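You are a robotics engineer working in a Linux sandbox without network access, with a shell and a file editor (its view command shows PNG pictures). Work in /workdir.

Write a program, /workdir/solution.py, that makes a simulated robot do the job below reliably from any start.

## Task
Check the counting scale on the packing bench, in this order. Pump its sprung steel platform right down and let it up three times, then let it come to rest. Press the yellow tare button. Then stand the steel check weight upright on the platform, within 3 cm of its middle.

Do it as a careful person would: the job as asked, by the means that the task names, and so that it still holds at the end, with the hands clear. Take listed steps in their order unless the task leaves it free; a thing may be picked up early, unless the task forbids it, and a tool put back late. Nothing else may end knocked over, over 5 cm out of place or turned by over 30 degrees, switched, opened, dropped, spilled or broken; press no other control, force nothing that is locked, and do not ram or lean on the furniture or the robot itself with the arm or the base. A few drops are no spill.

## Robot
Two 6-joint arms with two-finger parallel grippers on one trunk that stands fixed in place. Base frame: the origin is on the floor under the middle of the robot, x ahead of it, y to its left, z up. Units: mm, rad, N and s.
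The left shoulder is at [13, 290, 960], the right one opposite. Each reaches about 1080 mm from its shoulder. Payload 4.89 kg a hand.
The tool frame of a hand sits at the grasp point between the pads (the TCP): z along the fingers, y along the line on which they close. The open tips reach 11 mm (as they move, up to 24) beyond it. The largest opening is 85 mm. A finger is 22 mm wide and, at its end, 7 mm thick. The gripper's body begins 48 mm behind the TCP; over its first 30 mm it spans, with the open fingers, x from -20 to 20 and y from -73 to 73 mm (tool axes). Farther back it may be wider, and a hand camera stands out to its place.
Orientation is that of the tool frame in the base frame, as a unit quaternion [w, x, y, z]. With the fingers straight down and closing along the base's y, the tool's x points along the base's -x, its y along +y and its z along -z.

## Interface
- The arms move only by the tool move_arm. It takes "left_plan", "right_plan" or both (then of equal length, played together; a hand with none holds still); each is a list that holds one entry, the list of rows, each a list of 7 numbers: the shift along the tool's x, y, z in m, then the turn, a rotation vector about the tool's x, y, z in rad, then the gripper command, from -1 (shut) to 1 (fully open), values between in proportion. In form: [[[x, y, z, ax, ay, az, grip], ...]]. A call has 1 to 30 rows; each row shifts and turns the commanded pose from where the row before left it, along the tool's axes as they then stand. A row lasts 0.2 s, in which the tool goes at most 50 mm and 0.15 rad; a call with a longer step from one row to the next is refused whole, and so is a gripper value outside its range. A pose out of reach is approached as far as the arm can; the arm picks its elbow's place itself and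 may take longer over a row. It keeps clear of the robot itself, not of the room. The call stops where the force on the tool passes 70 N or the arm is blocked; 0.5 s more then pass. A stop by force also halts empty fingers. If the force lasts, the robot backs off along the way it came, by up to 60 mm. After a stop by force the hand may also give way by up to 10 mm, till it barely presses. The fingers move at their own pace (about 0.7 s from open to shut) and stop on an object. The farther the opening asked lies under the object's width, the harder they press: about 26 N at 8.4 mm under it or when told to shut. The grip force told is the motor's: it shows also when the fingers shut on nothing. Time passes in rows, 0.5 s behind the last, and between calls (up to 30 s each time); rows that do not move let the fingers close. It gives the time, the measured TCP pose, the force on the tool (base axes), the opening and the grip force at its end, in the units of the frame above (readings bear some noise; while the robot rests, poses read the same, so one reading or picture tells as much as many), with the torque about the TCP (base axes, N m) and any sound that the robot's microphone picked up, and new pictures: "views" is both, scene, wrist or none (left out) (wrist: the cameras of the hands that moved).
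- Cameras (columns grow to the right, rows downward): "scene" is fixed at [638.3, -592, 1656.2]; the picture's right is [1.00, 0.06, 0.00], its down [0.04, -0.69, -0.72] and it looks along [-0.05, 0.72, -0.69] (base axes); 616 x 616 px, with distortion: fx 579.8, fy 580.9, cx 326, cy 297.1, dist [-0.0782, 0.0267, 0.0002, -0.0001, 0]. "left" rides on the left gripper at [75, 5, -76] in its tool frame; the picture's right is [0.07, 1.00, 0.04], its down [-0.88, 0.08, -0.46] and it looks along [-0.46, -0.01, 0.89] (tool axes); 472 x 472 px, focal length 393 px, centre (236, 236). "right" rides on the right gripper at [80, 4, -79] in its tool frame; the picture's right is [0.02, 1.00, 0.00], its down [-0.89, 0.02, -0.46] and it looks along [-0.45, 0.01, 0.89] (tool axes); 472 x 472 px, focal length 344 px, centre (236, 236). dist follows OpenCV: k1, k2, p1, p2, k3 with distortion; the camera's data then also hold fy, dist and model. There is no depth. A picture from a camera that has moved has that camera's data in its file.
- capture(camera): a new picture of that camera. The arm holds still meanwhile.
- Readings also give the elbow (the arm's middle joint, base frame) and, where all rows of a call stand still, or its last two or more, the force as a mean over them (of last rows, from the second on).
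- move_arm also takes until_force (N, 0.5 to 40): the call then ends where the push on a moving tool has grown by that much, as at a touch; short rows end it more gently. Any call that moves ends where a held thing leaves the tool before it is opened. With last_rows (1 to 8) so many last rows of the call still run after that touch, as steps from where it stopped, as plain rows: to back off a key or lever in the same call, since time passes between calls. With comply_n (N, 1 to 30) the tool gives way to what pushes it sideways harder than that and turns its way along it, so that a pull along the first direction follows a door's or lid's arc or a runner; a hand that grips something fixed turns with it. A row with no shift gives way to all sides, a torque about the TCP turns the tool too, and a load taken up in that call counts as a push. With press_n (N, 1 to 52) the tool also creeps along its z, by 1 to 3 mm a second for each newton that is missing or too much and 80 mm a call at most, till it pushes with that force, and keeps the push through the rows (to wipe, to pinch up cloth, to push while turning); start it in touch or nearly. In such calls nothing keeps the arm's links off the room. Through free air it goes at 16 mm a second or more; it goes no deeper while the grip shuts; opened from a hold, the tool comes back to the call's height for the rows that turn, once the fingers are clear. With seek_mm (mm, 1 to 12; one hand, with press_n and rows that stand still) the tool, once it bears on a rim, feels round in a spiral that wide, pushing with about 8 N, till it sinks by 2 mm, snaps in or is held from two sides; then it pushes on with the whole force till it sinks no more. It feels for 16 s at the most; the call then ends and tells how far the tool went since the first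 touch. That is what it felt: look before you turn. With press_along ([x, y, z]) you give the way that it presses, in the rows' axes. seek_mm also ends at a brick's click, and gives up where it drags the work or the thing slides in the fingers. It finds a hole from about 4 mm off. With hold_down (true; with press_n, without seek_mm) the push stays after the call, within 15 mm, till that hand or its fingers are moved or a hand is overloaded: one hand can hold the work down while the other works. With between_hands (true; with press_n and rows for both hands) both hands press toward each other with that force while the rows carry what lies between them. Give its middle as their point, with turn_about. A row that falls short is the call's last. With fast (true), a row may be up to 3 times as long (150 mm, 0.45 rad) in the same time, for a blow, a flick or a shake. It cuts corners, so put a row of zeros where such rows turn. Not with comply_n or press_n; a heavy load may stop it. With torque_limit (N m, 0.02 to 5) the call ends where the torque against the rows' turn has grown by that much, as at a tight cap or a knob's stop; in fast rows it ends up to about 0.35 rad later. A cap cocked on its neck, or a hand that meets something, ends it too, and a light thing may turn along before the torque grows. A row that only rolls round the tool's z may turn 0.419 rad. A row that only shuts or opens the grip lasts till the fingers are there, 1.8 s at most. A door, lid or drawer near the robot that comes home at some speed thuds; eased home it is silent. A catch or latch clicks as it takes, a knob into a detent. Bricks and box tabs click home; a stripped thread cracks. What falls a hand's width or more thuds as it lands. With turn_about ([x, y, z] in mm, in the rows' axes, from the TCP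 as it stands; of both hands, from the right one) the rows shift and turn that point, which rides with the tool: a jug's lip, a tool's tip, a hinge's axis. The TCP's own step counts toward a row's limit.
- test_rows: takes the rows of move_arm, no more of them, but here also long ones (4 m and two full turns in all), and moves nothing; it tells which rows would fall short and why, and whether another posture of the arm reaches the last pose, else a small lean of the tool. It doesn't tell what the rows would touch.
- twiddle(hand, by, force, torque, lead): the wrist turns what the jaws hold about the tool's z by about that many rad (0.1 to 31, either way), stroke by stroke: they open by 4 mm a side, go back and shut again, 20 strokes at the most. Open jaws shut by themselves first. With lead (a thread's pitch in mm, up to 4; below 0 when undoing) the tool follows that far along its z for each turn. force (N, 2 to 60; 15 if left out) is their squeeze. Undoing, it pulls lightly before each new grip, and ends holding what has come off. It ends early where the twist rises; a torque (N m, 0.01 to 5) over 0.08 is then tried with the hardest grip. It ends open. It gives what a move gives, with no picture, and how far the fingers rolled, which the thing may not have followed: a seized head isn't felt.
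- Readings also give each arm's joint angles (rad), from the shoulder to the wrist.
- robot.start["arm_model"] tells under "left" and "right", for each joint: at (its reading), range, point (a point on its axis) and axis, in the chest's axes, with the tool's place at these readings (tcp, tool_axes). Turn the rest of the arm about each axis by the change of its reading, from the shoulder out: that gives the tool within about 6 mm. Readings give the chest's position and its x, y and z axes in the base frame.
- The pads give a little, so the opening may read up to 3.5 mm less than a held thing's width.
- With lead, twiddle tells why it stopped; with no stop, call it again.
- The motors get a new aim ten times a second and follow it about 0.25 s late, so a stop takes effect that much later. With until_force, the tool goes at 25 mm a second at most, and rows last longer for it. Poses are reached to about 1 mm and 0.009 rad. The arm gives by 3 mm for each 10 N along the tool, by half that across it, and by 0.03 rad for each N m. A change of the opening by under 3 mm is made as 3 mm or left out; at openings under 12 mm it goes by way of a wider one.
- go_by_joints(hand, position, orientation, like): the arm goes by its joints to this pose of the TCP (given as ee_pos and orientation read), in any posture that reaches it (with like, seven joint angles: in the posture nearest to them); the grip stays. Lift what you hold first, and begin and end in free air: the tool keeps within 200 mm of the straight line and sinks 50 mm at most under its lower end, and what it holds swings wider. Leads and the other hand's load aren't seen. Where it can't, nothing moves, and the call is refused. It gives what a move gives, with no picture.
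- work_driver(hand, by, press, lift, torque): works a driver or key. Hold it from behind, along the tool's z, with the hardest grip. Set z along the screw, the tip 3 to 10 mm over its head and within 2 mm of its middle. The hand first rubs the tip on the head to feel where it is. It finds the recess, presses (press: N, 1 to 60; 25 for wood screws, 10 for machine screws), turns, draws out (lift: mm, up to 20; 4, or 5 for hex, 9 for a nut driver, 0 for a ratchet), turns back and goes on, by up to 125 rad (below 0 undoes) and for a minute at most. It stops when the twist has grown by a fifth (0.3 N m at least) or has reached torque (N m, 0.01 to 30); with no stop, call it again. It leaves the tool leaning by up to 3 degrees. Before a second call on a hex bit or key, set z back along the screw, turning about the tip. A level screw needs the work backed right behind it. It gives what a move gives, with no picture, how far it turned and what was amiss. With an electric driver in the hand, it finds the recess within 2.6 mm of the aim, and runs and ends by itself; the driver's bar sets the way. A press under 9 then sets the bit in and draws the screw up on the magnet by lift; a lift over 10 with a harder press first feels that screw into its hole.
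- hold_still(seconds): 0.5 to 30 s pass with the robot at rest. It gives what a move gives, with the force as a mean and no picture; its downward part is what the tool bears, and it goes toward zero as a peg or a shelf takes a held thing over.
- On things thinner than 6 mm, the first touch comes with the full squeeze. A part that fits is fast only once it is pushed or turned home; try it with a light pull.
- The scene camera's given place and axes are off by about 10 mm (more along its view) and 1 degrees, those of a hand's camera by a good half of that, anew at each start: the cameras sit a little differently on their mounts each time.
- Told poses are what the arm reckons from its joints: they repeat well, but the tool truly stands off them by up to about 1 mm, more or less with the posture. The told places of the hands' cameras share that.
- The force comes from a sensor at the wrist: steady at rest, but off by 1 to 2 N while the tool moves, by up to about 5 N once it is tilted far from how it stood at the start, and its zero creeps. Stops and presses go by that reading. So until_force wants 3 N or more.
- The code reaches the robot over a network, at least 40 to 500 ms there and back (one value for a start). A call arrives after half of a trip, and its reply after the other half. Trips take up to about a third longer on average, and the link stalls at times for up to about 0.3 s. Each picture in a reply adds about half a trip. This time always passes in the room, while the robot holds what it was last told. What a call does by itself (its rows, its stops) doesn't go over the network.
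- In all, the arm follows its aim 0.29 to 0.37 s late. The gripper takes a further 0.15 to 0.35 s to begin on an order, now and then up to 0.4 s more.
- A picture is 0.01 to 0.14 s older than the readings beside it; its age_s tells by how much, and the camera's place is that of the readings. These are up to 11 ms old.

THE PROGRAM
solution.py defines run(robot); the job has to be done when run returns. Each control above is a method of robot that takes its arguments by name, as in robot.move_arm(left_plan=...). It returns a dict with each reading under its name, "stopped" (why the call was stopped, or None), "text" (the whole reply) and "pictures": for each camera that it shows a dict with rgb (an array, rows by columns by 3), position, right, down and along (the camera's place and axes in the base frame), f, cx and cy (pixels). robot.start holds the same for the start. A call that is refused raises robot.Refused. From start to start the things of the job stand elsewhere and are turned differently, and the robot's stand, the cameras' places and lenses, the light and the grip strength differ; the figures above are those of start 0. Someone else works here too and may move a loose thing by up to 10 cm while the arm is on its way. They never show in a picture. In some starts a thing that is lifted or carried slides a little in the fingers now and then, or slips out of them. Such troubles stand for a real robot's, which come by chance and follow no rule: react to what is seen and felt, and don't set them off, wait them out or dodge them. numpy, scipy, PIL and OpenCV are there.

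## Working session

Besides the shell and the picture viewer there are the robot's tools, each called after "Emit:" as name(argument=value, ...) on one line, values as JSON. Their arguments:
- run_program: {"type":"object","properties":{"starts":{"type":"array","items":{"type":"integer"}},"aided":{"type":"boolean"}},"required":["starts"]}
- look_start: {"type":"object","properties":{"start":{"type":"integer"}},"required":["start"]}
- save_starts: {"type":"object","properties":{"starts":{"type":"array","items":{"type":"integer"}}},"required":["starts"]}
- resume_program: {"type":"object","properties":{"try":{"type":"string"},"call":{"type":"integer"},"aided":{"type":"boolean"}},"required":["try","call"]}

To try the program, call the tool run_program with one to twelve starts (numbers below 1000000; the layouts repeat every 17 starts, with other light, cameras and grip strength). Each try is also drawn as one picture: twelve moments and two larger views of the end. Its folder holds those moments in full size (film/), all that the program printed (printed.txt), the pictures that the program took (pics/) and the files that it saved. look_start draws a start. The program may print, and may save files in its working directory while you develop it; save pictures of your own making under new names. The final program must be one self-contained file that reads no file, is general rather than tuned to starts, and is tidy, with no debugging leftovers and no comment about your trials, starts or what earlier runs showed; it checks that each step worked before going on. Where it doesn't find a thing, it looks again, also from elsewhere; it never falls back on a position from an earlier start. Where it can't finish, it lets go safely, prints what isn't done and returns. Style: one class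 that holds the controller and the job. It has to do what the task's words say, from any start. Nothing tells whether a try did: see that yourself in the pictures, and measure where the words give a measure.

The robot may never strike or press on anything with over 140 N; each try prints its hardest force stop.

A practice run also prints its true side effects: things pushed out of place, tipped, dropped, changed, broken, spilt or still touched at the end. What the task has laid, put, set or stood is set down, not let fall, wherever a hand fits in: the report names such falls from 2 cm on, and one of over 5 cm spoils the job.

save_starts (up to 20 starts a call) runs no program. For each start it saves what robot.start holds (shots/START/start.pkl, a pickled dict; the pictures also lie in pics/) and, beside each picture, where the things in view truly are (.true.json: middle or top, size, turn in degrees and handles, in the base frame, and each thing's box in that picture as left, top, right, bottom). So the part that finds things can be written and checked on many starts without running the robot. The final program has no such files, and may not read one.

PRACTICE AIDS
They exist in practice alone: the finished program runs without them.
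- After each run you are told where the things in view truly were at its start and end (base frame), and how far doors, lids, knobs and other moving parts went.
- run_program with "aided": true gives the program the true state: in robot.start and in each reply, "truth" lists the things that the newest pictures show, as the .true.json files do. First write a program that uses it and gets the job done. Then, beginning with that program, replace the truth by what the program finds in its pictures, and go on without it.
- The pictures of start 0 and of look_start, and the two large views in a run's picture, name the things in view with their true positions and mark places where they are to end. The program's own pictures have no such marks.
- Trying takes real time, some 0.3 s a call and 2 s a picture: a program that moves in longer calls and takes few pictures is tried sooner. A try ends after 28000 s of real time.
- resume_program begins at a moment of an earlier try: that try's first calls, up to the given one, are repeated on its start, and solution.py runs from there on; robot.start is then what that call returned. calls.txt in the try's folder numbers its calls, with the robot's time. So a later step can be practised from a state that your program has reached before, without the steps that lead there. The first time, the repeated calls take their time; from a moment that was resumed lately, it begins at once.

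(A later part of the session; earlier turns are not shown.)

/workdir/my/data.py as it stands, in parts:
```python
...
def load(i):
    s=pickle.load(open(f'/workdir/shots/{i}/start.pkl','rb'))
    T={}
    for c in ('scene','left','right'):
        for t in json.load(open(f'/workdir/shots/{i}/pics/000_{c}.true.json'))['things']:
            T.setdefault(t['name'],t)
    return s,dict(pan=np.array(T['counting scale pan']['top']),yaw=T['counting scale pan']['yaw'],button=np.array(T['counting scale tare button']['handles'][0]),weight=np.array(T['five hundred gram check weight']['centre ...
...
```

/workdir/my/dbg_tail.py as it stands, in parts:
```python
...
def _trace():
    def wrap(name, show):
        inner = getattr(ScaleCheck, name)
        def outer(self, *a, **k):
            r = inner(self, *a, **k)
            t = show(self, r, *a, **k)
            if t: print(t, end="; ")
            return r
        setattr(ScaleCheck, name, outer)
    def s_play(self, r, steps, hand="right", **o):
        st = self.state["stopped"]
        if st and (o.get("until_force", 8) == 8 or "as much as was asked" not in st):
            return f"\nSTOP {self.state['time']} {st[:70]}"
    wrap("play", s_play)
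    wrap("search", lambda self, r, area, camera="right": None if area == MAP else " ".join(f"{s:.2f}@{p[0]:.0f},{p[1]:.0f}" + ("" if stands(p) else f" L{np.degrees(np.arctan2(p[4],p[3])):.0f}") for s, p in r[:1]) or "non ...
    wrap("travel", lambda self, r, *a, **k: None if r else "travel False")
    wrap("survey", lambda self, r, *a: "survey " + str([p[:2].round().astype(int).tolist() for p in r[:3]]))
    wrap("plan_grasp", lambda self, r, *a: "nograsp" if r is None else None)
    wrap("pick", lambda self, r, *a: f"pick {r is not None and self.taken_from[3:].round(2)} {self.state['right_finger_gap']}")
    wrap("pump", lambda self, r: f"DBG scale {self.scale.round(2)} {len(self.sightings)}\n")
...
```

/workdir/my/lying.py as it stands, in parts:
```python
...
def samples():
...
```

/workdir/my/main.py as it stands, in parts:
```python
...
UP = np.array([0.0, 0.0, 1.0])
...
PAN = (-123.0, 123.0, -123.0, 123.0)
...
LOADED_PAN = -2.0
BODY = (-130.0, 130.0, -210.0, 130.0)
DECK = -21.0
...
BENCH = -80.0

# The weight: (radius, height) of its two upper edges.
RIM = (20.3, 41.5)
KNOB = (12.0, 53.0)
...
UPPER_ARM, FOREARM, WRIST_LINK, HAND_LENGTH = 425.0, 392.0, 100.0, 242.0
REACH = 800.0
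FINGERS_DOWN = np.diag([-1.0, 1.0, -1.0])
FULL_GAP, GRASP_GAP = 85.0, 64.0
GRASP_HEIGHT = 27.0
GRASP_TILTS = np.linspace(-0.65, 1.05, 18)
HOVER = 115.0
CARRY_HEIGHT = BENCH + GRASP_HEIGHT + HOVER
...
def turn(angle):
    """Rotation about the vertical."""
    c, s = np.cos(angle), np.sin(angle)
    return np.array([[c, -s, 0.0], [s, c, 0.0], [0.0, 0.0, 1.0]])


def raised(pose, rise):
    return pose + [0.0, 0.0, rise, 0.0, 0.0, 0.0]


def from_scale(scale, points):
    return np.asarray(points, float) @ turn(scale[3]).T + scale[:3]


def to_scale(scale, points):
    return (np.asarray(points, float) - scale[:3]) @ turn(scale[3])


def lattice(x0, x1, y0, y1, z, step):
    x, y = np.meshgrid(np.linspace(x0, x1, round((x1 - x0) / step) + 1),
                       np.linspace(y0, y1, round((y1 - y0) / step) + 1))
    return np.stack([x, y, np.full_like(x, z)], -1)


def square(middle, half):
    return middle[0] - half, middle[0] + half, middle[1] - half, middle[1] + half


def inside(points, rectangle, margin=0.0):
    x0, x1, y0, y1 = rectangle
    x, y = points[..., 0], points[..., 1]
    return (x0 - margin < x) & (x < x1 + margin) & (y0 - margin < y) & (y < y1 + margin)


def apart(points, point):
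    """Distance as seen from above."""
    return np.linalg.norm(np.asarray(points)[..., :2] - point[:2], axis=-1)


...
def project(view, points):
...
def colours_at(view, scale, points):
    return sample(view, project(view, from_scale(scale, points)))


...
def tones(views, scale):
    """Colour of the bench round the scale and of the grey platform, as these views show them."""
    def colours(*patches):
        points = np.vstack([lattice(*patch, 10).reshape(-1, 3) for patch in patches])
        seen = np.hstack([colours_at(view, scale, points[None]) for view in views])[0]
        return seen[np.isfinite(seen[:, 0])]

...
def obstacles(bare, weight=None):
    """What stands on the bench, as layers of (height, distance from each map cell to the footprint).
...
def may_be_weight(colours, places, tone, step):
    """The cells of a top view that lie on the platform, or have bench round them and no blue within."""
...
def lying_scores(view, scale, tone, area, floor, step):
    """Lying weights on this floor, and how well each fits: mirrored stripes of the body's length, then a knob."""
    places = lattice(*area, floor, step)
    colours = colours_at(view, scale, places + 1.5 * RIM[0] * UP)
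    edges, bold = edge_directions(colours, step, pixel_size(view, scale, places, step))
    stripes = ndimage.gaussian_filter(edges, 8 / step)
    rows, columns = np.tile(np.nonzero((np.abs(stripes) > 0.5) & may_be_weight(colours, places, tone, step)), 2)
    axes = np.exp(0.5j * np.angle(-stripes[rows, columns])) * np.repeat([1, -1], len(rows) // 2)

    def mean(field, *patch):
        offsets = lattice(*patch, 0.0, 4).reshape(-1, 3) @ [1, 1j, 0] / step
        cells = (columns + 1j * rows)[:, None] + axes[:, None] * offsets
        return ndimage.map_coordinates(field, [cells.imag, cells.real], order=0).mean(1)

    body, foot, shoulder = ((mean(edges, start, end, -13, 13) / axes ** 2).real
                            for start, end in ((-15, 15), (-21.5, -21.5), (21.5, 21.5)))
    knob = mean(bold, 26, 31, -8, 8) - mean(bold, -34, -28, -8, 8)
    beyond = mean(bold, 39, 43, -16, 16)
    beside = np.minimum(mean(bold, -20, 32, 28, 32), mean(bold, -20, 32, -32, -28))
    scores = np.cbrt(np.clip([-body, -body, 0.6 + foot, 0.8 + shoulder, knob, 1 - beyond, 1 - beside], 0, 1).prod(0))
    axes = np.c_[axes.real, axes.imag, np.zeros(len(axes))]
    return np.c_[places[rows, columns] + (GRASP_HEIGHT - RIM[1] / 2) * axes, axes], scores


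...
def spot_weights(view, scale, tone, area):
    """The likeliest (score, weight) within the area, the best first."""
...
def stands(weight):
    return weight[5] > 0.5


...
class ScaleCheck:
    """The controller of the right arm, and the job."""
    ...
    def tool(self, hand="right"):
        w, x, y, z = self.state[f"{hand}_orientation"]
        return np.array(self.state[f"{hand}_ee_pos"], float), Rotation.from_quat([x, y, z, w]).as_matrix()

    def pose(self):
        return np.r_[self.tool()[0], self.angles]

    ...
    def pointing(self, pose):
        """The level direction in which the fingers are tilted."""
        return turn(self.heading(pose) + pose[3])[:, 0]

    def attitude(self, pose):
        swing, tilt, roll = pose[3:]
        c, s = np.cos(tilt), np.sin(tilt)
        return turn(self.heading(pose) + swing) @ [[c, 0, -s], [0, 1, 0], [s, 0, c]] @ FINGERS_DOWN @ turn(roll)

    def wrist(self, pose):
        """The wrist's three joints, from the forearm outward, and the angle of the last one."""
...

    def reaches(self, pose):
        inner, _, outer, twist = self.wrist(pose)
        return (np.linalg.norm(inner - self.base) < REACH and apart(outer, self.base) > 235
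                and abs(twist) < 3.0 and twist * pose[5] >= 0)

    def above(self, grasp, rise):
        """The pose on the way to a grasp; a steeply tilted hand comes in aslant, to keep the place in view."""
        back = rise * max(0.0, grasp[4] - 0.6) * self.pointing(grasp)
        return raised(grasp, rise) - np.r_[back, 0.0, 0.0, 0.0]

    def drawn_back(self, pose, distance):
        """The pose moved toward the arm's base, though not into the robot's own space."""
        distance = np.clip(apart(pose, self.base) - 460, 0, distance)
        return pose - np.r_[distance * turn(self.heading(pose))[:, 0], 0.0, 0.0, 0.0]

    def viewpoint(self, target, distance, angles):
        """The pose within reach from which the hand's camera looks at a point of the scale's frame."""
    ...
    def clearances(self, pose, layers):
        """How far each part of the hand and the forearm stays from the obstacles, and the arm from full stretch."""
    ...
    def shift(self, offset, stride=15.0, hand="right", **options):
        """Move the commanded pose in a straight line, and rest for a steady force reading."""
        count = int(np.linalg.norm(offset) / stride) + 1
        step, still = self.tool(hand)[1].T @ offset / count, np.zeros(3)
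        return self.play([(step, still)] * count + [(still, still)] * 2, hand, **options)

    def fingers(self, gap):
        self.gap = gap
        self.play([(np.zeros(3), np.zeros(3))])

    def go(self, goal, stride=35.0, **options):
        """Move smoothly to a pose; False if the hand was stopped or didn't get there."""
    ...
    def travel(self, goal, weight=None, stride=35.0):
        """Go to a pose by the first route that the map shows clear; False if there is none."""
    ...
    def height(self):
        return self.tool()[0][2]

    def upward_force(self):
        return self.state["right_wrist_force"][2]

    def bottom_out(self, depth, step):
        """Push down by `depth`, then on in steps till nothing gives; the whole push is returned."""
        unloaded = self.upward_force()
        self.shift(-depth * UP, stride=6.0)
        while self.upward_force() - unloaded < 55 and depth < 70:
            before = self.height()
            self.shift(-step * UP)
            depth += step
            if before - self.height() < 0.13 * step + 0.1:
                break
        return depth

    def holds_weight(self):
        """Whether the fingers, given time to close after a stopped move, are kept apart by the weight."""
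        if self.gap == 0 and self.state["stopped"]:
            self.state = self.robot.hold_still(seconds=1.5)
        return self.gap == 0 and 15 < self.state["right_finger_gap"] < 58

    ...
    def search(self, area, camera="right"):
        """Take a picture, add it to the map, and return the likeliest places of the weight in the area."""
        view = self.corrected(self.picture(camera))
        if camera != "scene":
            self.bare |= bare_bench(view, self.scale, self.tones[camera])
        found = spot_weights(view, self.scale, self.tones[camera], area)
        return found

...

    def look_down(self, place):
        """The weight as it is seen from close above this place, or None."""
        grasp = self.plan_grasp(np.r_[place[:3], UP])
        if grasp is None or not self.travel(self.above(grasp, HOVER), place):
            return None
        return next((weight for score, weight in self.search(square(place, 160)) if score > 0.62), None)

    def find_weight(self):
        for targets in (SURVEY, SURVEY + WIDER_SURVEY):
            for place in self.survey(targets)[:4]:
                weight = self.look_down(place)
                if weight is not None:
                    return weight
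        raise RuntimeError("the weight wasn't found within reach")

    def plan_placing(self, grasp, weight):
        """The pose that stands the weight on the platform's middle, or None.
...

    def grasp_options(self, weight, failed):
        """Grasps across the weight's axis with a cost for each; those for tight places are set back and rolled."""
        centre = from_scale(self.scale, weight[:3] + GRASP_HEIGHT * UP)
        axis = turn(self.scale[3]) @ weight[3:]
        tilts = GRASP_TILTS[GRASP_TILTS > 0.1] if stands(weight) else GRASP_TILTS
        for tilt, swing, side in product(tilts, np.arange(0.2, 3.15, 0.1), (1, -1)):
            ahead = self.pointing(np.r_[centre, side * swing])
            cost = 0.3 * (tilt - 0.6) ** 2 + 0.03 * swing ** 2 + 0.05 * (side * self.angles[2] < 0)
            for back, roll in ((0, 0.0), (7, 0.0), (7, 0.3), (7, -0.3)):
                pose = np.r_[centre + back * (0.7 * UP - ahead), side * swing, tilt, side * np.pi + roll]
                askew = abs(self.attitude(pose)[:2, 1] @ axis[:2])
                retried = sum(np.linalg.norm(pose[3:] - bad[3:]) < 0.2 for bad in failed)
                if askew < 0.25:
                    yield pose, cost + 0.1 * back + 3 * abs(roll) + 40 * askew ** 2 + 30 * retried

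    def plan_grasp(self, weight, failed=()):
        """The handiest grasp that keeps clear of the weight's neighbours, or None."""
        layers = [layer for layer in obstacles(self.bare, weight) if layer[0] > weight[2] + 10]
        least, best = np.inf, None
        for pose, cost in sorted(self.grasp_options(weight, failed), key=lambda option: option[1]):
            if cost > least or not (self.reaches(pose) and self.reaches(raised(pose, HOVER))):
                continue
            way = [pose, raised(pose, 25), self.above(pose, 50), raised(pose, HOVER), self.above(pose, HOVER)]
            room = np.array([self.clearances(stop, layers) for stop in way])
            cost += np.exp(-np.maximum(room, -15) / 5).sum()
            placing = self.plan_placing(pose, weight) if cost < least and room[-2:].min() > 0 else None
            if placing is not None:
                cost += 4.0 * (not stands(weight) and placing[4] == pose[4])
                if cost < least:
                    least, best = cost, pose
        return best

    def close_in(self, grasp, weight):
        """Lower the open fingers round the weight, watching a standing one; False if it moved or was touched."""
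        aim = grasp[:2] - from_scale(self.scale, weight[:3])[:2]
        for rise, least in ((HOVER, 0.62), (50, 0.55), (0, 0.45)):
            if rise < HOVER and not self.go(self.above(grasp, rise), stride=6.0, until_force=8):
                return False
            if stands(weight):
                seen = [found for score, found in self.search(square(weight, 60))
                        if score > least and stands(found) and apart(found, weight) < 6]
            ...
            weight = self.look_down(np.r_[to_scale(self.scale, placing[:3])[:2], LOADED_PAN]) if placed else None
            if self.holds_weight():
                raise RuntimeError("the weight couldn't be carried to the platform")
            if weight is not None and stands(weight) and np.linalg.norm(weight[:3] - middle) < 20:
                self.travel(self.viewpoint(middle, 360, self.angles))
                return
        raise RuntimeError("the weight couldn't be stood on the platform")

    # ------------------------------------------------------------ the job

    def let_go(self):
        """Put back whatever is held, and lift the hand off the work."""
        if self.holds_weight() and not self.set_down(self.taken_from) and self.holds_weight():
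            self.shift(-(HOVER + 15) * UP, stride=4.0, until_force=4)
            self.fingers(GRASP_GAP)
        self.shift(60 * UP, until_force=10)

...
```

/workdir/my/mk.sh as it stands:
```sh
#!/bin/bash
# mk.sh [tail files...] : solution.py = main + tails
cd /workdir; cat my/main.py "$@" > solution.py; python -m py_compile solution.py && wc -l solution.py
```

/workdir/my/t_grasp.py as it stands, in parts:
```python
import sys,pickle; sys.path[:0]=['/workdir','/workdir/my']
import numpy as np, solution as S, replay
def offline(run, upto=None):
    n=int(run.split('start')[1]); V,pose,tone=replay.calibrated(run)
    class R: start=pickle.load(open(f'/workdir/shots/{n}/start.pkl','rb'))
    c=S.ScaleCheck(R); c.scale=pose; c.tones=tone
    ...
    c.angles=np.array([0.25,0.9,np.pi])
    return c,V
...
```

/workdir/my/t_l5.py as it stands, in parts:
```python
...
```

View /workdir/my/m0.png

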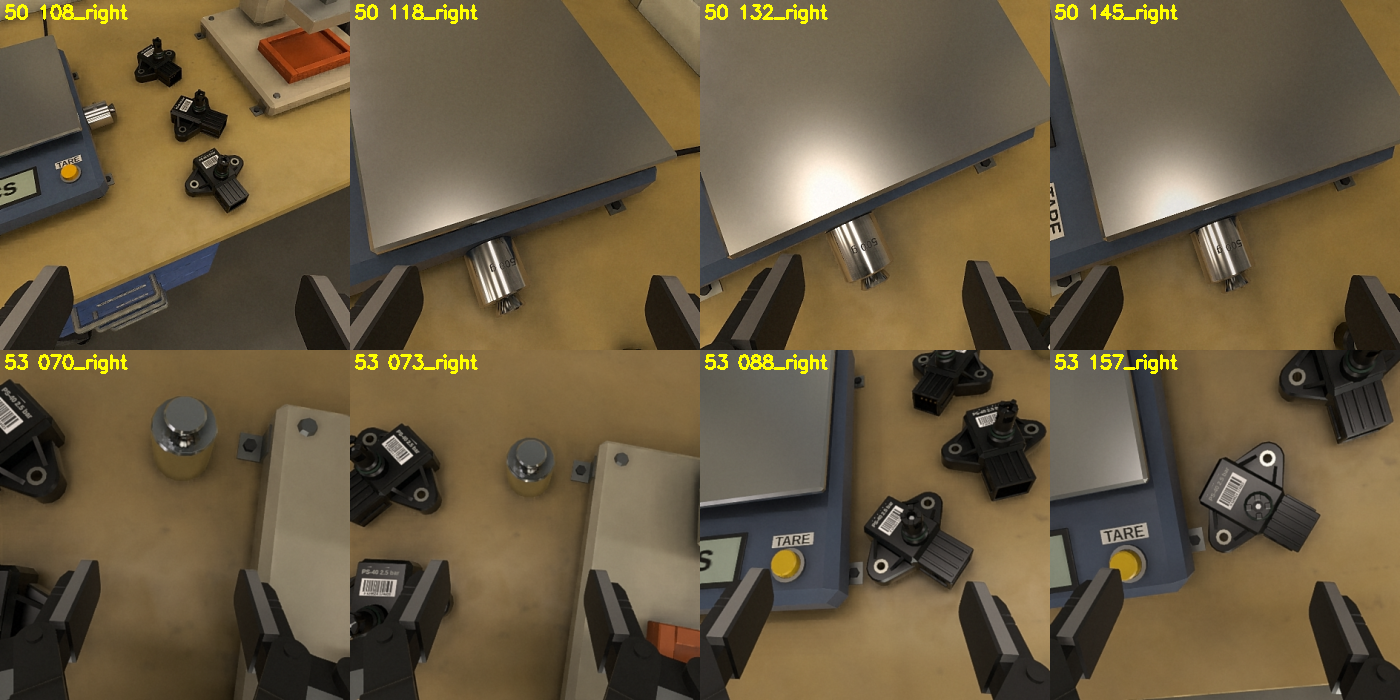

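```bash
cd /workdir && cat my/data.py | head -30; cat > my/t_reach.py <<'EOF'
import sys,pickle,json,glob; sys.path[:0]=['/workdir','/workdir/my']
import numpy as np
np.set_printoptions(suppress=True,precision=1,linewidth=200)
for n in range(17):
    s=pickle.load(open(f'/workdir/shots/{n}/start.pkl','rb')); w=[]
    for f in glob.glob(f'/workdir/shots/{n}/pics/*.true.json'):
        j=json.load(open(f)); j=j if isinstance(j,list) else [x for v in j.values() if isinstance(v,list) for x in v]
        w+=[x for x in j if isinstance(x,dict) and 'weight' in x.get('name','')]
    B=[(np.array(s['arm_model'][h]['point'])@s['chest axes']+s['chest position'])[0] for h in ('right','left')]
    print(n,w and [round(np.linalg.norm((np.array(w[0]['centre'])-b)[:2])) for b in B],end=' | ')
print(B); print([round(np.linalg.norm((np.array([1064,11,0])-b)[:2])) for b in B])
EOF
python my/t_reach.py
cat > my/t_g3.py <<'EOF'
from t_grasp import *
c,V=offline('015_start51',23)
w=np.array([176.,-116,-80,0,0,1]); failed=[]; L=S.obstacles(c.bare,w)
for i in range(3):
    g=c.plan_grasp(w,failed); failed.append(g); c.angles=g[3:]
    print(g[3:], round(S.apart(S.to_scale(c.scale,g[:3]),w)),[(r,int(c.clearances(c.above(g,r),L).argmin()),round(c.clearances(c.above(g,r),L).min())) for r in (70,60,50,40,30,20,10,0)])
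EOF
cp my/main.py solution.py; python my/t_g3.py
cat > my/exp_reach.py <<'EOF'


def run(robot):
    c = ScaleCheck(robot)
    c.shift(np.array([300.0, 300.0, 1330.0]) - c.tool("left")[0], stride=35.0, hand="left")
    c.go(np.r_[c.base + [700, -100, 250], 0.2, 1.05, np.pi])
    c.go(np.r_[c.base + [970, -300, 120], 0.2, 1.05, np.pi])
    d = np.array([970, -300, 0.0]); d /= np.linalg.norm(d)
    p0 = c.pose()
    r = robot.test_rows(right_plan=[[[*(c.tool()[1].T @ d * 0.003), 0, 0, 0, 1]] * 30])
    print(r["text"][:400])
    for k in range(30, 75, 5):
        goal = p0 + np.r_[k * d, 0, 0, 0]; ok = c.go(goal)
        print(k, round(apart(goal, c.base)), "span", round(np.linalg.norm(c.wrist(goal)[0] - c.base), 1), ok, (c.tool()[0] - goal[:3]).round(1), round(np.linalg.norm(c.tool()[1] - c.attitude(goal)), 3), np.round(c.state["right_joint angles"][3], 2))
EOF
my/mk.sh my/exp_reach.py
```

```text
import json,pickle,os,numpy as np
def starts(): return sorted(int(d) for d in os.listdir('/workdir/shots'))
def load(i):
    s=pickle.load(open(f'/workdir/shots/{i}/start.pkl','rb'))
    T={}
    for c in ('scene','left','right'):
        for t in json.load(open(f'/workdir/shots/{i}/pics/000_{c}.true.json'))['things']:
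            T.setdefault(t['name'],t)
    return s,dict(pan=np.array(T['counting scale pan']['top']),yaw=T['counting scale pan']['yaw'],button=np.array(T['counting scale tare button']['handles'][0]),weight=np.array(T['five hundred gram check weight']['centre']),bench=T['five hundred gram check weight']['foot_top_z'][0])
import cv2
def project(cam,P):
    d=np.asarray(P,float)-cam['position']
    z=d@np.asarray(cam['along']); z=np.where(z>1,z,np.nan)
    x=d@np.asarray(cam['right'])/z; y=d@np.asarray(cam['down'])/z
    if 'dist' in cam:
        k1,k2,p1,p2,k3=cam['dist']; r=x*x+y*y; g=1+r*(k1+r*(k2+r*k3))
        x,y=x*g+2*p1*x*y+p2*(r+2*x*x),y*g+p1*(r+2*y*y)+2*p2*x*y
    return np.stack([cam['cx']+cam['f']*x,cam['cy']+cam.get('fy',cam['f'])*y],-1)
def rect(cam,origin,yaw,xs,ys,z):
    X,Y=np.meshgrid(xs,ys); c,s=np.cos(yaw),np.sin(yaw)
    P=np.stack([origin[0]+c*X-s*Y,origin[1]+s*X+c*Y,0*X+z],-1)
    uv=np.nan_to_num(project(cam,P),nan=-9).astype(np.float32)
    return cv2.remap(np.ascontiguousarray(cam['rgb'][...,::-1]),uv[...,0],uv[...,1],cv2.INTER_CUBIC)
def loadpic(path):
    c=json.load(open(path[:-4]+'.json'))
    c={k:(np.array(v) if isinstance(v,list) else v) for k,v in c.items()}
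    c['rgb']=cv2.imread(path)[...,::-1].copy(); return c
import glob
def logs(pat='*'):
    for f in sorted(glob.glob(f'/workdir/runs/{pat}/log.pkl')):
0 [838, 986] | 1 [874, 1156] | 2 [1003, 1057] | 3 [989, 1032] | 4 [726, 930] | 5 [926, 1198] | 6 [885, 1138] | 7 [846, 1164] | 8 [922, 1191] | 9 [890, 1399] | 10 [735, 750] | 11 [756, 986] | 12 [793, 1150] | 13 [866, 1193] | 14 [964, 1206] | 15 [868, 1262] | 16 [917, 1116] | [array([  60. , -420.2,  960.1]), array([ 59.8, 419.8, 960.1])]
[1093, 1084]
[-0.8   0.55 -2.84] 7 [(70, 8, 10), (60, 8, 6), (50, 8, 6), (40, 8, 6), (30, 8, 6), (20, 8, 6), (10, 14, 3), (0, 14, -5)]
[-0.6   0.55 -2.84] 7 [(70, 8, 5), (60, 8, -3), (50, 8, -3), (40, 8, -3), (30, 8, -3), (20, 8, -3), (10, 8, -3), (0, 5, -4)]
[-1.2   0.55 -3.14] 7 [(70, 8, 16), (60, 8, 10), (50, 8, 9), (40, 8, 9), (30, 8, 9), (20, 8, 9), (10, 14, 0), (0, 14, -9)]
959 solution.py
```

Emit:
run_program(starts=[2], aided=true)

```text
start 2: the program ran to its end; ended at 30 s after 14 calls; force stops 0; side effects: none; picture: runs/016_start2/film.png
truly, at the start (base frame, mm): counting scale platform middle [734.0, 210.0, 957.0], slid to 0.0 (shut -2.0, open 14.0); counting scale tare button middle [673.0, 18.0, 943.0], slid to -0.0 (shut 0.0, open 5.0); five hundred gram check weight middle [999.0, -66.0, 907.0], turned 159.0 degrees; counting scale pan top [734.0, 210.0, 961.0], turned -44.0 degrees
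truly, at the end (base frame, mm): counting scale platform middle [734.0, 210.0, 957.0], slid to 0.0 (shut -2.0, open 14.0); counting scale tare button middle [673.0, 18.0, 943.0], slid to -0.0 (shut 0.0, open 5.0); five hundred gram check weight middle [999.0, -66.0, 907.0], turned 159.0 degrees; counting scale pan top [734.0, 210.0, 961.0], turned -44.0 degrees; blister pack middle [1172.0, -493.0, 891.0], turned -34.0 degrees; blister sealer heat switch middle [1231.0, -363.0, 931.0], turned to 0.0 degrees (shut 0.0, open 90.0)
truly, parts that move: counting scale platform slides from -2 (shut) to 14 (open) mm: 0 at the start, 0 to 0 on the way, 0 at the end; counting scale tare button slides from 0 (shut) to 5 (open) mm: -0 at the start, -0 to -0 on the way, -0 at the end; blister sealer ram slides from 0 (shut) to 55 (open) mm: 0 at the start, 0 to 0 on the way, 0 at the end; blister sealer heat switch turns from 0 (shut) to 90 (open) degrees: 0 at the start, 0 to 0 on the way, 0 at the end
right hand would fall short: row 21 (row 21: joint 3, 6 at its end (1 is at the shoulder); short by 5.0 mm and 0.0 rad; no clear posture reaches the last pose from here)
30 1045 span 789.2 True [-0.1  0.5 -0.3] 0.006 0.52
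35 1050 span 794.2 True [-0.7 -0.2  0.6] 0.011 0.48
40 1055 span 799.1 True [ 0.2 -0.3  0.4] 0.008 0.41
45 1060 span 804.1 True [0.8 0.1 0.6] 0.005 0.34
50 1065 span 809.1 True [-0.7  0.4 -0.6] 0.009 0.29
55 1070 span 814.1 True [ 0.3 -0.  -0.1] 0.013 0.18
60 1075 span 819.1 True [-2.6  0.7 -0.1] 0.006 0.05
65 1080 span 824.0 True [-7.4  2.2 -0.1] 0.004 0.05
70 1085 span 829.0 True [-11.1   3.5  -0.3] 0.011 0.02
```

```bash
cd /workdir && python - <<'EOF'
s = open('my/main.py').read()
def rep(a, b):
    global s
    assert s.count(a) == 1, (s.count(a), a)
    s = s.replace(a, b)
def between(a, b, new):
    global s
    i, j = s.index(a), s.index(b)
    assert i < j
    s = s[:i] + new + s[j:]
rep('''REACH = 800.0
''', '')
rep('''# The weight: (radius, height) of its two upper edges.
''', '''# The weight: its width in the grip, its load in N, and the (radius, height) of its two upper edges.
WIDTH = 41.0
LOAD = 4.9
''')
rep('''    def reaches(self, pose):
        inner, _, outer, twist = self.wrist(pose)
        return (np.linalg.norm(inner - self.base) < REACH and apart(outer, self.base) > 235''',
'''    def reaches(self, pose, spare=17.0):
        inner, _, outer, twist = self.wrist(pose)
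        return (np.linalg.norm(inner - self.base) < UPPER_ARM + FOREARM - spare and apart(outer, self.base) > 235''')
# lying detector: gleam, housing's edges ignored
rep('''    stripes = ndimage.gaussian_filter(edges, 8 / step)
''', '''    bold *= inside(places, PAN, -3) if floor > DECK else ~inside(places, BODY, 3)
    stripes = ndimage.gaussian_filter(edges, 8 / step)
    gleams = ndimage.maximum_filter(colours[..., 0] > tone[0][0] + 0.15, round(24 / step))
''')
rep('''    rows, columns = np.tile(np.nonzero((np.abs(stripes) > 0.5) & may_be_weight(colours, places, tone, step)), 2)
''', '''    likely = (np.abs(stripes) > 0.5) & gleams & may_be_weight(colours, places, tone, step)
    rows, columns = np.tile(np.nonzero(likely), 2)
''')
between('    def look_down', '    def find_weight', '''    def look_down(self, place):
        """The weight as it is seen from close above this place, or None."""
        side = np.sign(self.angles[2])
        for distance, tilt in ((260, 0.55), (300, 0.9)):
            if self.travel(self.viewpoint(place[:3], distance, (side * 0.25, tilt, side * np.pi))):
                found = self.search(square(place, 160))
                if found and found[0][0] > 0.62:
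                    return found[0][1]
        return None

''')
rep('''raise RuntimeError("the weight wasn't found within reach")''', '''raise RuntimeError("the weight wasn't found")''')
between('    def grasp_options', '    # ------------------------------------------------------------ the job', '''    def grasp_options(self, weight, failed):
        """Grasps across the weight's axis with a cost for each; those for tight places are set back or rolled."""
        centre = from_scale(self.scale, weight[:3] + GRASP_HEIGHT * UP)
        axis = turn(self.scale[3]) @ weight[3:]
        tilts = GRASP_TILTS[GRASP_TILTS > 0.1] if stands(weight) else GRASP_TILTS
        for tilt, swing, side in product(tilts, np.arange(0.2, 3.15, 0.1), (1, -1)):
            ahead = self.pointing(np.r_[centre, side * swing])
            cost = 0.3 * (tilt - 0.6) ** 2 + 0.03 * swing ** 2 + 0.05 * (side * self.angles[2] < 0)
            for back, rise, roll in ((0, 0, 0.0), (7, 4, 0.0), (7, 4, 0.3), (7, 4, -0.3), (15 * tilt, 4, 0.0)):
                pose = np.r_[centre + rise * UP - back * ahead, side * swing, tilt, side * np.pi + roll]
                askew = abs(self.attitude(pose)[:2, 1] @ axis[:2])
                retried = sum(np.linalg.norm(pose[3:] - bad[3:]) < 0.2 for bad in failed)
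                if askew < 0.25:
                    yield pose, cost + 0.01 * (back ** 2 + rise ** 2) + 3 * abs(roll) + 40 * askew ** 2 + 30 * retried

    def plan_grasp(self, weight, failed):
        """The handiest grasp that keeps clear of the weight's neighbours, and the pose for placing it."""
        layers = [layer for layer in obstacles(self.bare, weight) if layer[0] > weight[2] + 10]
        least, best = np.inf, None
        for pose, cost in sorted(self.grasp_options(weight, failed), key=lambda option: option[1]):
            if cost > least or not (self.reaches(pose, spare=3.0) and self.reaches(raised(pose, HOVER), spare=0.0)):
                continue
            way = [pose, raised(pose, 25), self.above(pose, 50), raised(pose, HOVER), self.above(pose, HOVER)]
            room = np.array([self.clearances(stop, layers) for stop in way])
            placing = self.plan_placing(pose, weight) if room.min() > -10 and room[-2:].min() > 0 else None
            if placing is not None:
                cost += np.exp(-room / 5).sum() + 4.0 * (not stands(weight) and placing[4] == pose[4])
                if cost < least:
                    least, best = cost, (pose, placing)
        if best is None:
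            raise RuntimeError("the hand can't get at the weight")
        return best

    def close_in(self, grasp, weight):
        """Lower the open fingers round the weight, watching a standing one; False if it moved or the way is barred."""
        aim = grasp[:2] - from_scale(self.scale, weight[:3])[:2]
        for rise in (50, 0):
            if stands(weight):
                seen = [found for score, found in self.search(square(weight, 60))
                        if score > 0.5 and stands(found) and apart(found, weight) < 6]
                if not seen:
                    return False
                grasp[:2] = from_scale(self.scale, seen[0][:3])[:2] + aim
            if not self.go(self.above(grasp, rise), stride=6.0, until_force=8):
                return self.height() < grasp[2] + 8
        return True

    def lift(self, grasp, empty):
        """Shut the fingers and lift; False unless they then hold the weight. `empty` is the force without it."""
        self.fingers(0.0)
        if abs(self.state["right_finger_gap"] - WIDTH) > 3:
            return False
        self.taken_from = grasp
        self.go(np.r_[grasp[:2], self.scale[2] + CARRY_HEIGHT, grasp[3:]], stride=20.0)
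        if self.holds_weight() and empty - self.resting_force() < LOAD / 2 and self.holds_weight():
            raise RuntimeError("the thing lifted is too light to be the weight")
        return self.holds_weight()

    def pick(self, weight):
        """Take the weight up, following it if it moves; the pose for placing it, or None if it got lost."""
        failed = []
        for _ in range(6):
            self.fingers(GRASP_GAP)
            grasp, placing = self.plan_grasp(weight, failed)
            if self.travel(self.above(grasp, HOVER), weight):
                empty = self.resting_force()
                if self.close_in(grasp, weight) and self.lift(grasp, empty):
                    return placing
                self.fingers(GRASP_GAP)
                self.go(self.above(grasp, HOVER), stride=20.0)
            seen = self.look_down(weight)
            if seen is None:
                break
            failed = failed + [grasp] if apart(seen, weight) < 6 else []
            weight = seen
        return None

    def set_down(self, pose):
        """Carry the weight over this pose, lower it till it is borne, and let go; False if it got lost."""
        over = np.r_[pose[:2], self.scale[2] + CARRY_HEIGHT, pose[3:]]
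        if not (self.travel(over, to_scale(self.scale, self.taken_from[:3]), 25.0) and self.holds_weight()):
            return False
        hanging = self.resting_force()
        while self.upward_force() - hanging < 0.7 * LOAD:
            if self.height() < pose[2] - 15 or not self.holds_weight():
                return False
            if self.upward_force() - hanging < 0.3 * LOAD:
                self.shift((pose[2] - 16 - self.height()) * UP, stride=3.0, until_force=3)
            self.shift(-1.0 * UP)
        borne = self.height() < pose[2] + 16
        self.fingers(GRASP_GAP)
        return self.go(self.above(pose, HOVER), stride=20.0) and borne

    def place_weight(self):
        """Stand the weight on the platform, and see from clear above that it stands in the middle."""
        middle, weight = LOADED_PAN * UP, None
        self.fingers(FULL_GAP)
        for _ in range(8):
            placing = self.pick(self.find_weight() if weight is None else weight)
            placed = placing is not None and self.set_down(placing)
            if self.holds_weight():
                raise RuntimeError("the weight couldn't be carried to the platform")
            self.fingers(FULL_GAP)
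            below = to_scale(self.scale, placing[:3] if placed else self.tool()[0])
            weight = self.look_down(np.r_[below[:2], LOADED_PAN if inside(below, PAN) else BENCH])
            if placed and weight is not None and stands(weight) and np.linalg.norm(weight[:3] - middle) < 22:
                self.travel(self.viewpoint(middle, 360, self.angles))
                return
        raise RuntimeError("the weight couldn't be stood on the platform")

''')
rep('''    def bottom_out(self''', '''    def resting_force(self):
        self.shift(np.zeros(3))
        return self.upward_force()

    def bottom_out(self''')
open('my/main.py','w').write(s)
EOF
cp my/main.py solution.py; python my/t_l5.py | cut -c1-900
cat > my/t_g4.py <<'EOF'
from t_grasp import *; import time
def plan(c,w):
    w=np.array(w,float); t=time.time(); L=S.obstacles(c.bare,w)
    try: g,p=c.plan_grasp(w,[])
    except RuntimeError: print(w,'none',round(time.time()-t,1)); return
    print(w[:2],g[3:], round(S.apart(S.to_scale(c.scale,g[:3]),w)), [(int(c.clearances(c.above(g,r),L).argmin()),round(c.clearances(c.above(g,r),L).min())) for r in (115,50,25,0)], p[3:], round(time.time()-t,1))
if __name__=='__main__':
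    c,V=offline('015_start53',17); plan(c,[374,87,-80,0,0,1]); plan(c,[383,-13,-80,0,0,1]); plan(c,[380,50,-80,0,0,1])
    for k in ('157_right','088_right'): print(k,[(round(s,2),w[:2].round(),S.stands(w)) for s,w in S.spot_weights(V[k],c.scale,c.tones['right'],S.square((200,-130),160))[:2]])
    c,V=offline('015_start50',31); plan(c,[157,-51,-80,1,0,0])
    for k in ('108_right','116_right','118_right','132_right','145_right','181_right'): print(k,[(round(s,2),w.round(1)) for s,w in S.spot_weights(V[k],c.scale,c.tones['right'],S.square((157,-50),160))[:1]])
EOF
python my/t_g4.py
```

```text
235: #0 0.74 e3 a2 | 237: #0 0.78 e1 a2 | 243: #0 0.75 e3 a1 | 245: #0 0.74 e3 a3 | 245: #0 0.84 e6 a3 | 248: #0 0.69 e2 a11 | 248: #0 0.89 e4 a1 | 249: #0 0.76 e7 a4 | 253: #0 0.85 e6 a0 | 254: #0 0.86 e0 a1 | 255: #0 0.83 e1 a2 | 258: #0 0.76 e2 a5 | 258: #0 0.82 e2 a0 | 258: #0 0.87 e2 a3 | 343: #0 0.88 e1 a1 | 348: #0 0.81 e2 a1 | 419: #2 0.43 e6 a11 | 430: #0 0.83 e2 a1 | 436: #0 0.85 e4 a1 | 452: #0 0.73 e5 a2 | 463: #0 0.76 e5 a5 | 463: miss | 477: miss | 484: #5 0.38 e6 a2 | 497: #0 0.49 e3 a179 | 500: #0 0.78 e2 a1 | 503: #0 0.79 e1 a1 | 506: #0 0.75 e3 a1 | 512: #0 0.68 e7 a2 | 513: #0 0.84 e1 a0 | 521: #4 0.42 e16 a3 | 548: #0 0.71 e9 a5 | 553: #1 0.58 e5 a1 | 808: miss | 951: #5 0.35 e11 a175 | 1017: #0 0.73 e12 a1 | 1022: #4 0.39 e10 a1 | 1024: miss | 1033: #0 0.55 e11 a1 | 1070: #8 0.31 e7 a1 | 1071: miss | 1159: miss | 1207: miss | 1444: miss
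[(0.6, 463, True, [432.0, -260.0]), (0.59, 553, True, [258.0, -203.0]), (0.58, 534, True, [432.0, -259.0]), (0.56, 513, True, [258.0, -203.0]), (0.56, 503, True, [258.0, -202.0]), (0.56, 500, False, [379.0, -275.0]), (0.56, 436, True, [369.0, -214.0]), (0.55, 521, True, [370.0, -213.0])]
[(0.54, 248, True, [367.0, -212.0]), (0.52, 254, True, [322.0, -89.0]), (0.48, 254, True, [364.0, -230.0]), (0.47, 254, False, [316.0, -104.0])] 0.1733715534210205
[374.  87. -80.   0.   0.   1.] none 0.3
[383. -13.] [0.8  0.65 2.84] 7 [(31, 11), (4, 13), (4, 10), (16, 3)] [0.85 0.65 3.14] 0.6
[380.  50.] [0.5  0.95 3.14] 0 [(12, 53), (5, 17), (6, 1), (6, 0)] [0.45 0.95 3.14] 0.3
157_right [(np.float32(0.51), array([240., -69.]), np.True_), (np.float32(0.42), array([ 203., -125.]), np.True_)]
088_right [(np.float32(0.48), array([241., -82.]), np.True_), (np.float32(0.47), array([ 169., -183.]), np.True_)]
[157. -51.] [-0.7   0.25 -2.84] 7 [(31, 7), (2, 11), (4, 3), (5, -7)] [-0.25  0.25 -3.14] 0.4
108_right [(np.float64(0.85), array([158. , -47.8, -80. ,   1. ,  -0. ,   0. ]))]
116_right [(np.float64(0.72), array([153.5, -47.9, -80. ,   1. ,  -0. ,   0. ]))]
118_right [(np.float64(0.75), array([158. , -50.7, -80. ,   1. ,   0. ,   0. ]))]
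132_right [(np.float64(0.79), array([158. , -50.9, -80. ,   1. ,  -0. ,   0. ]))]
145_right [(np.float64(0.82), array([158. , -50.8, -80. ,   1. ,  -0. ,   0. ]))]
181_right [(np.float64(0.81), array([158. , -50.9, -80. ,   1. ,  -0. ,   0. ]))]
```

```bash
cd /workdir && cat > my/t_g5.py <<'EOF'
from t_grasp import *; import lying, cv2
c,V=offline('015_start53',17); w=np.array([374,87,-80,0,0,1.]); L=[l for l in S.obstacles(c.bare,w)]
print(S.apart(S.from_scale(c.scale,w[:3]),c.base), c.side)
R=[]
for g,cost in c.grasp_options(w,[]):
    sp=[np.linalg.norm(c.wrist(p)[0]-c.base) for p in (g,S.raised(g,115))]
    if max(sp)<830: k=c.clearances(g,L)[:-1]; R.append((round(max(sp),1),round(sp[0],1),g[3:].round(2),round(S.apart(S.to_scale(c.scale,g[:3]),w)),k.argmin(),round(k.min())))
for r in sorted(R,key=lambda r:r[0])[:6]: print(r)
def gl(v,scale,tone,W):
    C=S.colours_at(v,scale,S.lattice(*S.square(W[:3]-5*W[3:],12),W[2]+30,1.5))[...,0]; return round(float(np.nanmax(C)-tone[0][0]),2),round(float(np.nanmean(C)-tone[0][0]),2)
print(sorted(gl(v,sc,t,W) for r,v,sc,t,W in lying.samples() if v['camera']=='right' and ((25<(u:=S.project(v,S.from_scale(sc,W[None,:3]))[0]))&(u<447)).all())[:12])
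print('sensor',gl(V['157_right'],c.scale,c.tones['right'],np.array([288,-87,-80,-.1,1,0])))
EOF
python my/t_g5.py
```

```text
1091.268882601298 134.091213496
(np.float64(811.4), np.float64(805.1), array([0.2 , 1.05, 3.14]), 16, np.int64(15), -25)
(np.float64(813.5), np.float64(807.1), array([0.3 , 1.05, 3.14]), 16, np.int64(15), -16)
(np.float64(817.7), np.float64(811.1), array([0.4 , 1.05, 3.14]), 16, np.int64(15), -4)
(np.float64(820.2), np.float64(814.0), array([0.2 , 1.05, 3.14]), 7, np.int64(15), -17)
(np.float64(820.2), np.float64(814.0), array([0.2 , 1.05, 3.44]), 7, np.int64(16), -20)
(np.float64(820.2), np.float64(814.0), array([0.2 , 1.05, 2.84]), 7, np.int64(15), -17)
[(-0.14, -0.55), (-0.06, -0.33), (0.01, -0.25), (0.06, -0.67), (0.11, -0.53), (0.26, -0.05), (0.41, -0.2), (0.43, 0.01), (0.44, -0.24), (0.46, 0.02), (0.48, -0.03), (0.48, 0.09)]
sensor (-0.12, -0.63)
```

```bash
cd /workdir && python - <<'EOF'
s = open('my/main.py').read()
def rep(a, b):
    global s
    assert s.count(a) == 1, (s.count(a), a)
    s = s.replace(a, b)
def between(a, b, new):
    global s
    i, j = s.index(a), s.index(b)
    assert i < j
    s = s[:i] + new + s[j:]
between('    def reaches(self', '    def drawn_back', '''    def slack(self, pose):
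        """How far the arm is from its full stretch."""
        return UPPER_ARM + FOREARM - np.linalg.norm(self.wrist(pose)[0] - self.base)

    def reaches(self, pose, slack=17.0):
        _, _, outer, twist = self.wrist(pose)
        return self.slack(pose) > slack and apart(outer, self.base) > 235 and abs(twist) < 3.0 and twist * pose[5] >= 0

    def over(self, pose, rise):
        """The pose raised, and drawn back as far as the arm's length demands."""
        return self.drawn_back(raised(pose, rise), 1.1 * (5.0 - self.slack(raised(pose, rise))))

    def approach(self, grasp, rise):
        """The pose on the way to a grasp; a steeply tilted hand comes in aslant, to keep the place in view."""
        back = rise * max(0.0, grasp[4] - 0.6) * self.pointing(grasp)
        return self.over(grasp - np.r_[back, 0.0, 0.0, 0.0], rise)

    def carrying(self, pose):
        return self.over(pose, self.scale[2] + CARRY_HEIGHT - pose[2])

''')
s = s.replace('self.above(', 'self.approach(')
rep('''            if cost > least or not (self.reaches(pose, spare=3.0) and self.reaches(raised(pose, HOVER), spare=0.0)):
                continue
            way = [pose, raised(pose, 25), self.approach(pose, 50), raised(pose, HOVER), self.approach(pose, HOVER)]
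''', '''            if cost > least or not self.reaches(pose, slack=3.0):
                continue
            way = [pose, self.over(pose, 25), self.approach(pose, 50), self.carrying(pose), self.approach(pose, HOVER)]
''')
rep('''        self.go(np.r_[grasp[:2], self.scale[2] + CARRY_HEIGHT, grasp[3:]], stride=20.0)
''', '''        self.go(self.carrying(grasp), stride=20.0)
''')
rep('''        over = np.r_[pose[:2], self.scale[2] + CARRY_HEIGHT, pose[3:]]
        if not (self.travel(over, to_scale(self.scale, self.taken_from[:3]), 25.0) and self.holds_weight()):
''', '''        vacated = to_scale(self.scale, self.taken_from[:3])
        if not (self.travel(self.carrying(pose), vacated, stride=25.0) and self.holds_weight()):
''')
rep('''    gleams = ndimage.maximum_filter(colours[..., 0] > tone[0][0] + 0.15, round(24 / step))
''', '')
rep('''    likely = (np.abs(stripes) > 0.5) & gleams & may_be_weight(colours, places, tone, step)
    rows, columns = np.tile(np.nonzero(likely), 2)
''', '''    rows, columns = np.tile(np.nonzero((np.abs(stripes) > 0.5) & may_be_weight(colours, places, tone, step)), 2)
''')
rep('''    scores = np.cbrt(np.clip([-body, -body, 0.6 + foot, 0.8 + shoulder, knob, 1 - beyond, 1 - beside], 0, 1).prod(0))
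    axes = np.c_[axes.real, axes.imag, np.zeros(len(axes))]
    return np.c_[places[rows, columns] + (GRASP_HEIGHT - RIM[1] / 2) * axes, axes], scores
''', '''    gleam = ndimage.maximum_filter(colours[..., 0] > tone[0][0] + 0.15, round(24 / step))[rows, columns]
    signs = [-body, -body, 0.6 + foot, 0.8 + shoulder, knob, 1 - beyond, 1 - beside, 0.55 + gleam]
    axes = np.c_[axes.real, axes.imag, np.zeros(len(axes))]
    weights = np.c_[places[rows, columns] + (GRASP_HEIGHT - RIM[1] / 2) * axes, axes]
    return weights, np.cbrt(np.clip(signs, 0, 1).prod(0))
''')
open('my/main.py','w').write(s)
EOF
python - <<'EOF'
s=open('/workdir/my/dbg_tail.py').read()
s=s.replace('''    wrap("plan_grasp", lambda self, r, *a: "nograsp" if r is None else None)
''','''    def s_plan(self, r, w, failed):
        import pickle, os
        if not os.path.exists("map.pkl"): pickle.dump((self.scale, self.bare, w, self.base, self.side), open("map.pkl", "wb"))
        return "g" + ",".join(f"{x:.2f}" for x in r[0][3:]) if failed else None
    wrap("plan_grasp", s_plan)
''')
open('/workdir/my/dbg_tail.py','w').write(s)
EOF
cd /workdir; sed -i 's/c\.above(/c.approach(/g' my/t_g4.py; cp my/main.py solution.py; python my/t_g4.py | cut -c1-200 | head -7; python my/t_l5.py | cut -c300-800 | head -1; my/mk.sh my/dbg_tail.py
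```

```text
[374.  87.] [0.4  1.05 3.14] 16 [(31, 1), (31, 5), (31, 7), (15, -4)] [0.45 1.05 3.14] 0.4
[383. -13.] [-0.2   0.45 -3.14] 0 [(31, 13), (31, 11), (31, 11), (6, -1)] [-0.25  0.45 -3.14] 0.9
[380.  50.] [0.5  0.85 3.14] 0 [(31, 7), (31, 8), (31, 9), (6, 4)] [0.45 0.85 3.14] 0.3
157_right [(np.float64(0.53), array([289., -88.]), np.False_), (np.float32(0.51), array([240., -69.]), np.True_)]
088_right [(np.float32(0.48), array([241., -82.]), np.True_), (np.float32(0.47), array([ 169., -183.]), np.True_)]
[157. -51.] [1.6  0.65 2.84] 7 [(31, 13), (1, 10), (1, 9), (16, 8)] [0.85 0.65 3.14] 0.6
108_right [(np.float64(0.85), array([158. , -47.8, -80. ,   1. ,  -0. ,   0. ]))]
 #0 0.88 e1 a1 | 348: #0 0.81 e2 a1 | 419: #2 0.43 e6 a11 | 430: #0 0.83 e2 a1 | 436: #0 0.85 e4 a1 | 452: #0 0.73 e5 a2 | 463: #0 0.76 e5 a5 | 463: miss | 477: #0 0.55 e3 a0 | 484: miss | 497: #0 0.57 e5 a0 | 500: #0 0.78 e2 a1 | 503: #0 0.79 e1 a1 | 506: #0 0.75 e3 a1 | 512: #0 0.68 e7 a2 | 513: #0 0.84 e1 a0 | 521: #1 0.50 e5 a0 | 548: #0 0.71 e9 a5 | 553: #1 0.58 e5 a1 | 808: #0 0.55 e10 a3 | 951: #0 0.53 e11 a1 | 1017: #0 0.73 e12 a1 | 1022: #5 0.39 e10 a1 | 1024: miss | 1033: #0 0.55 e11 a1
1003 solution.py
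```

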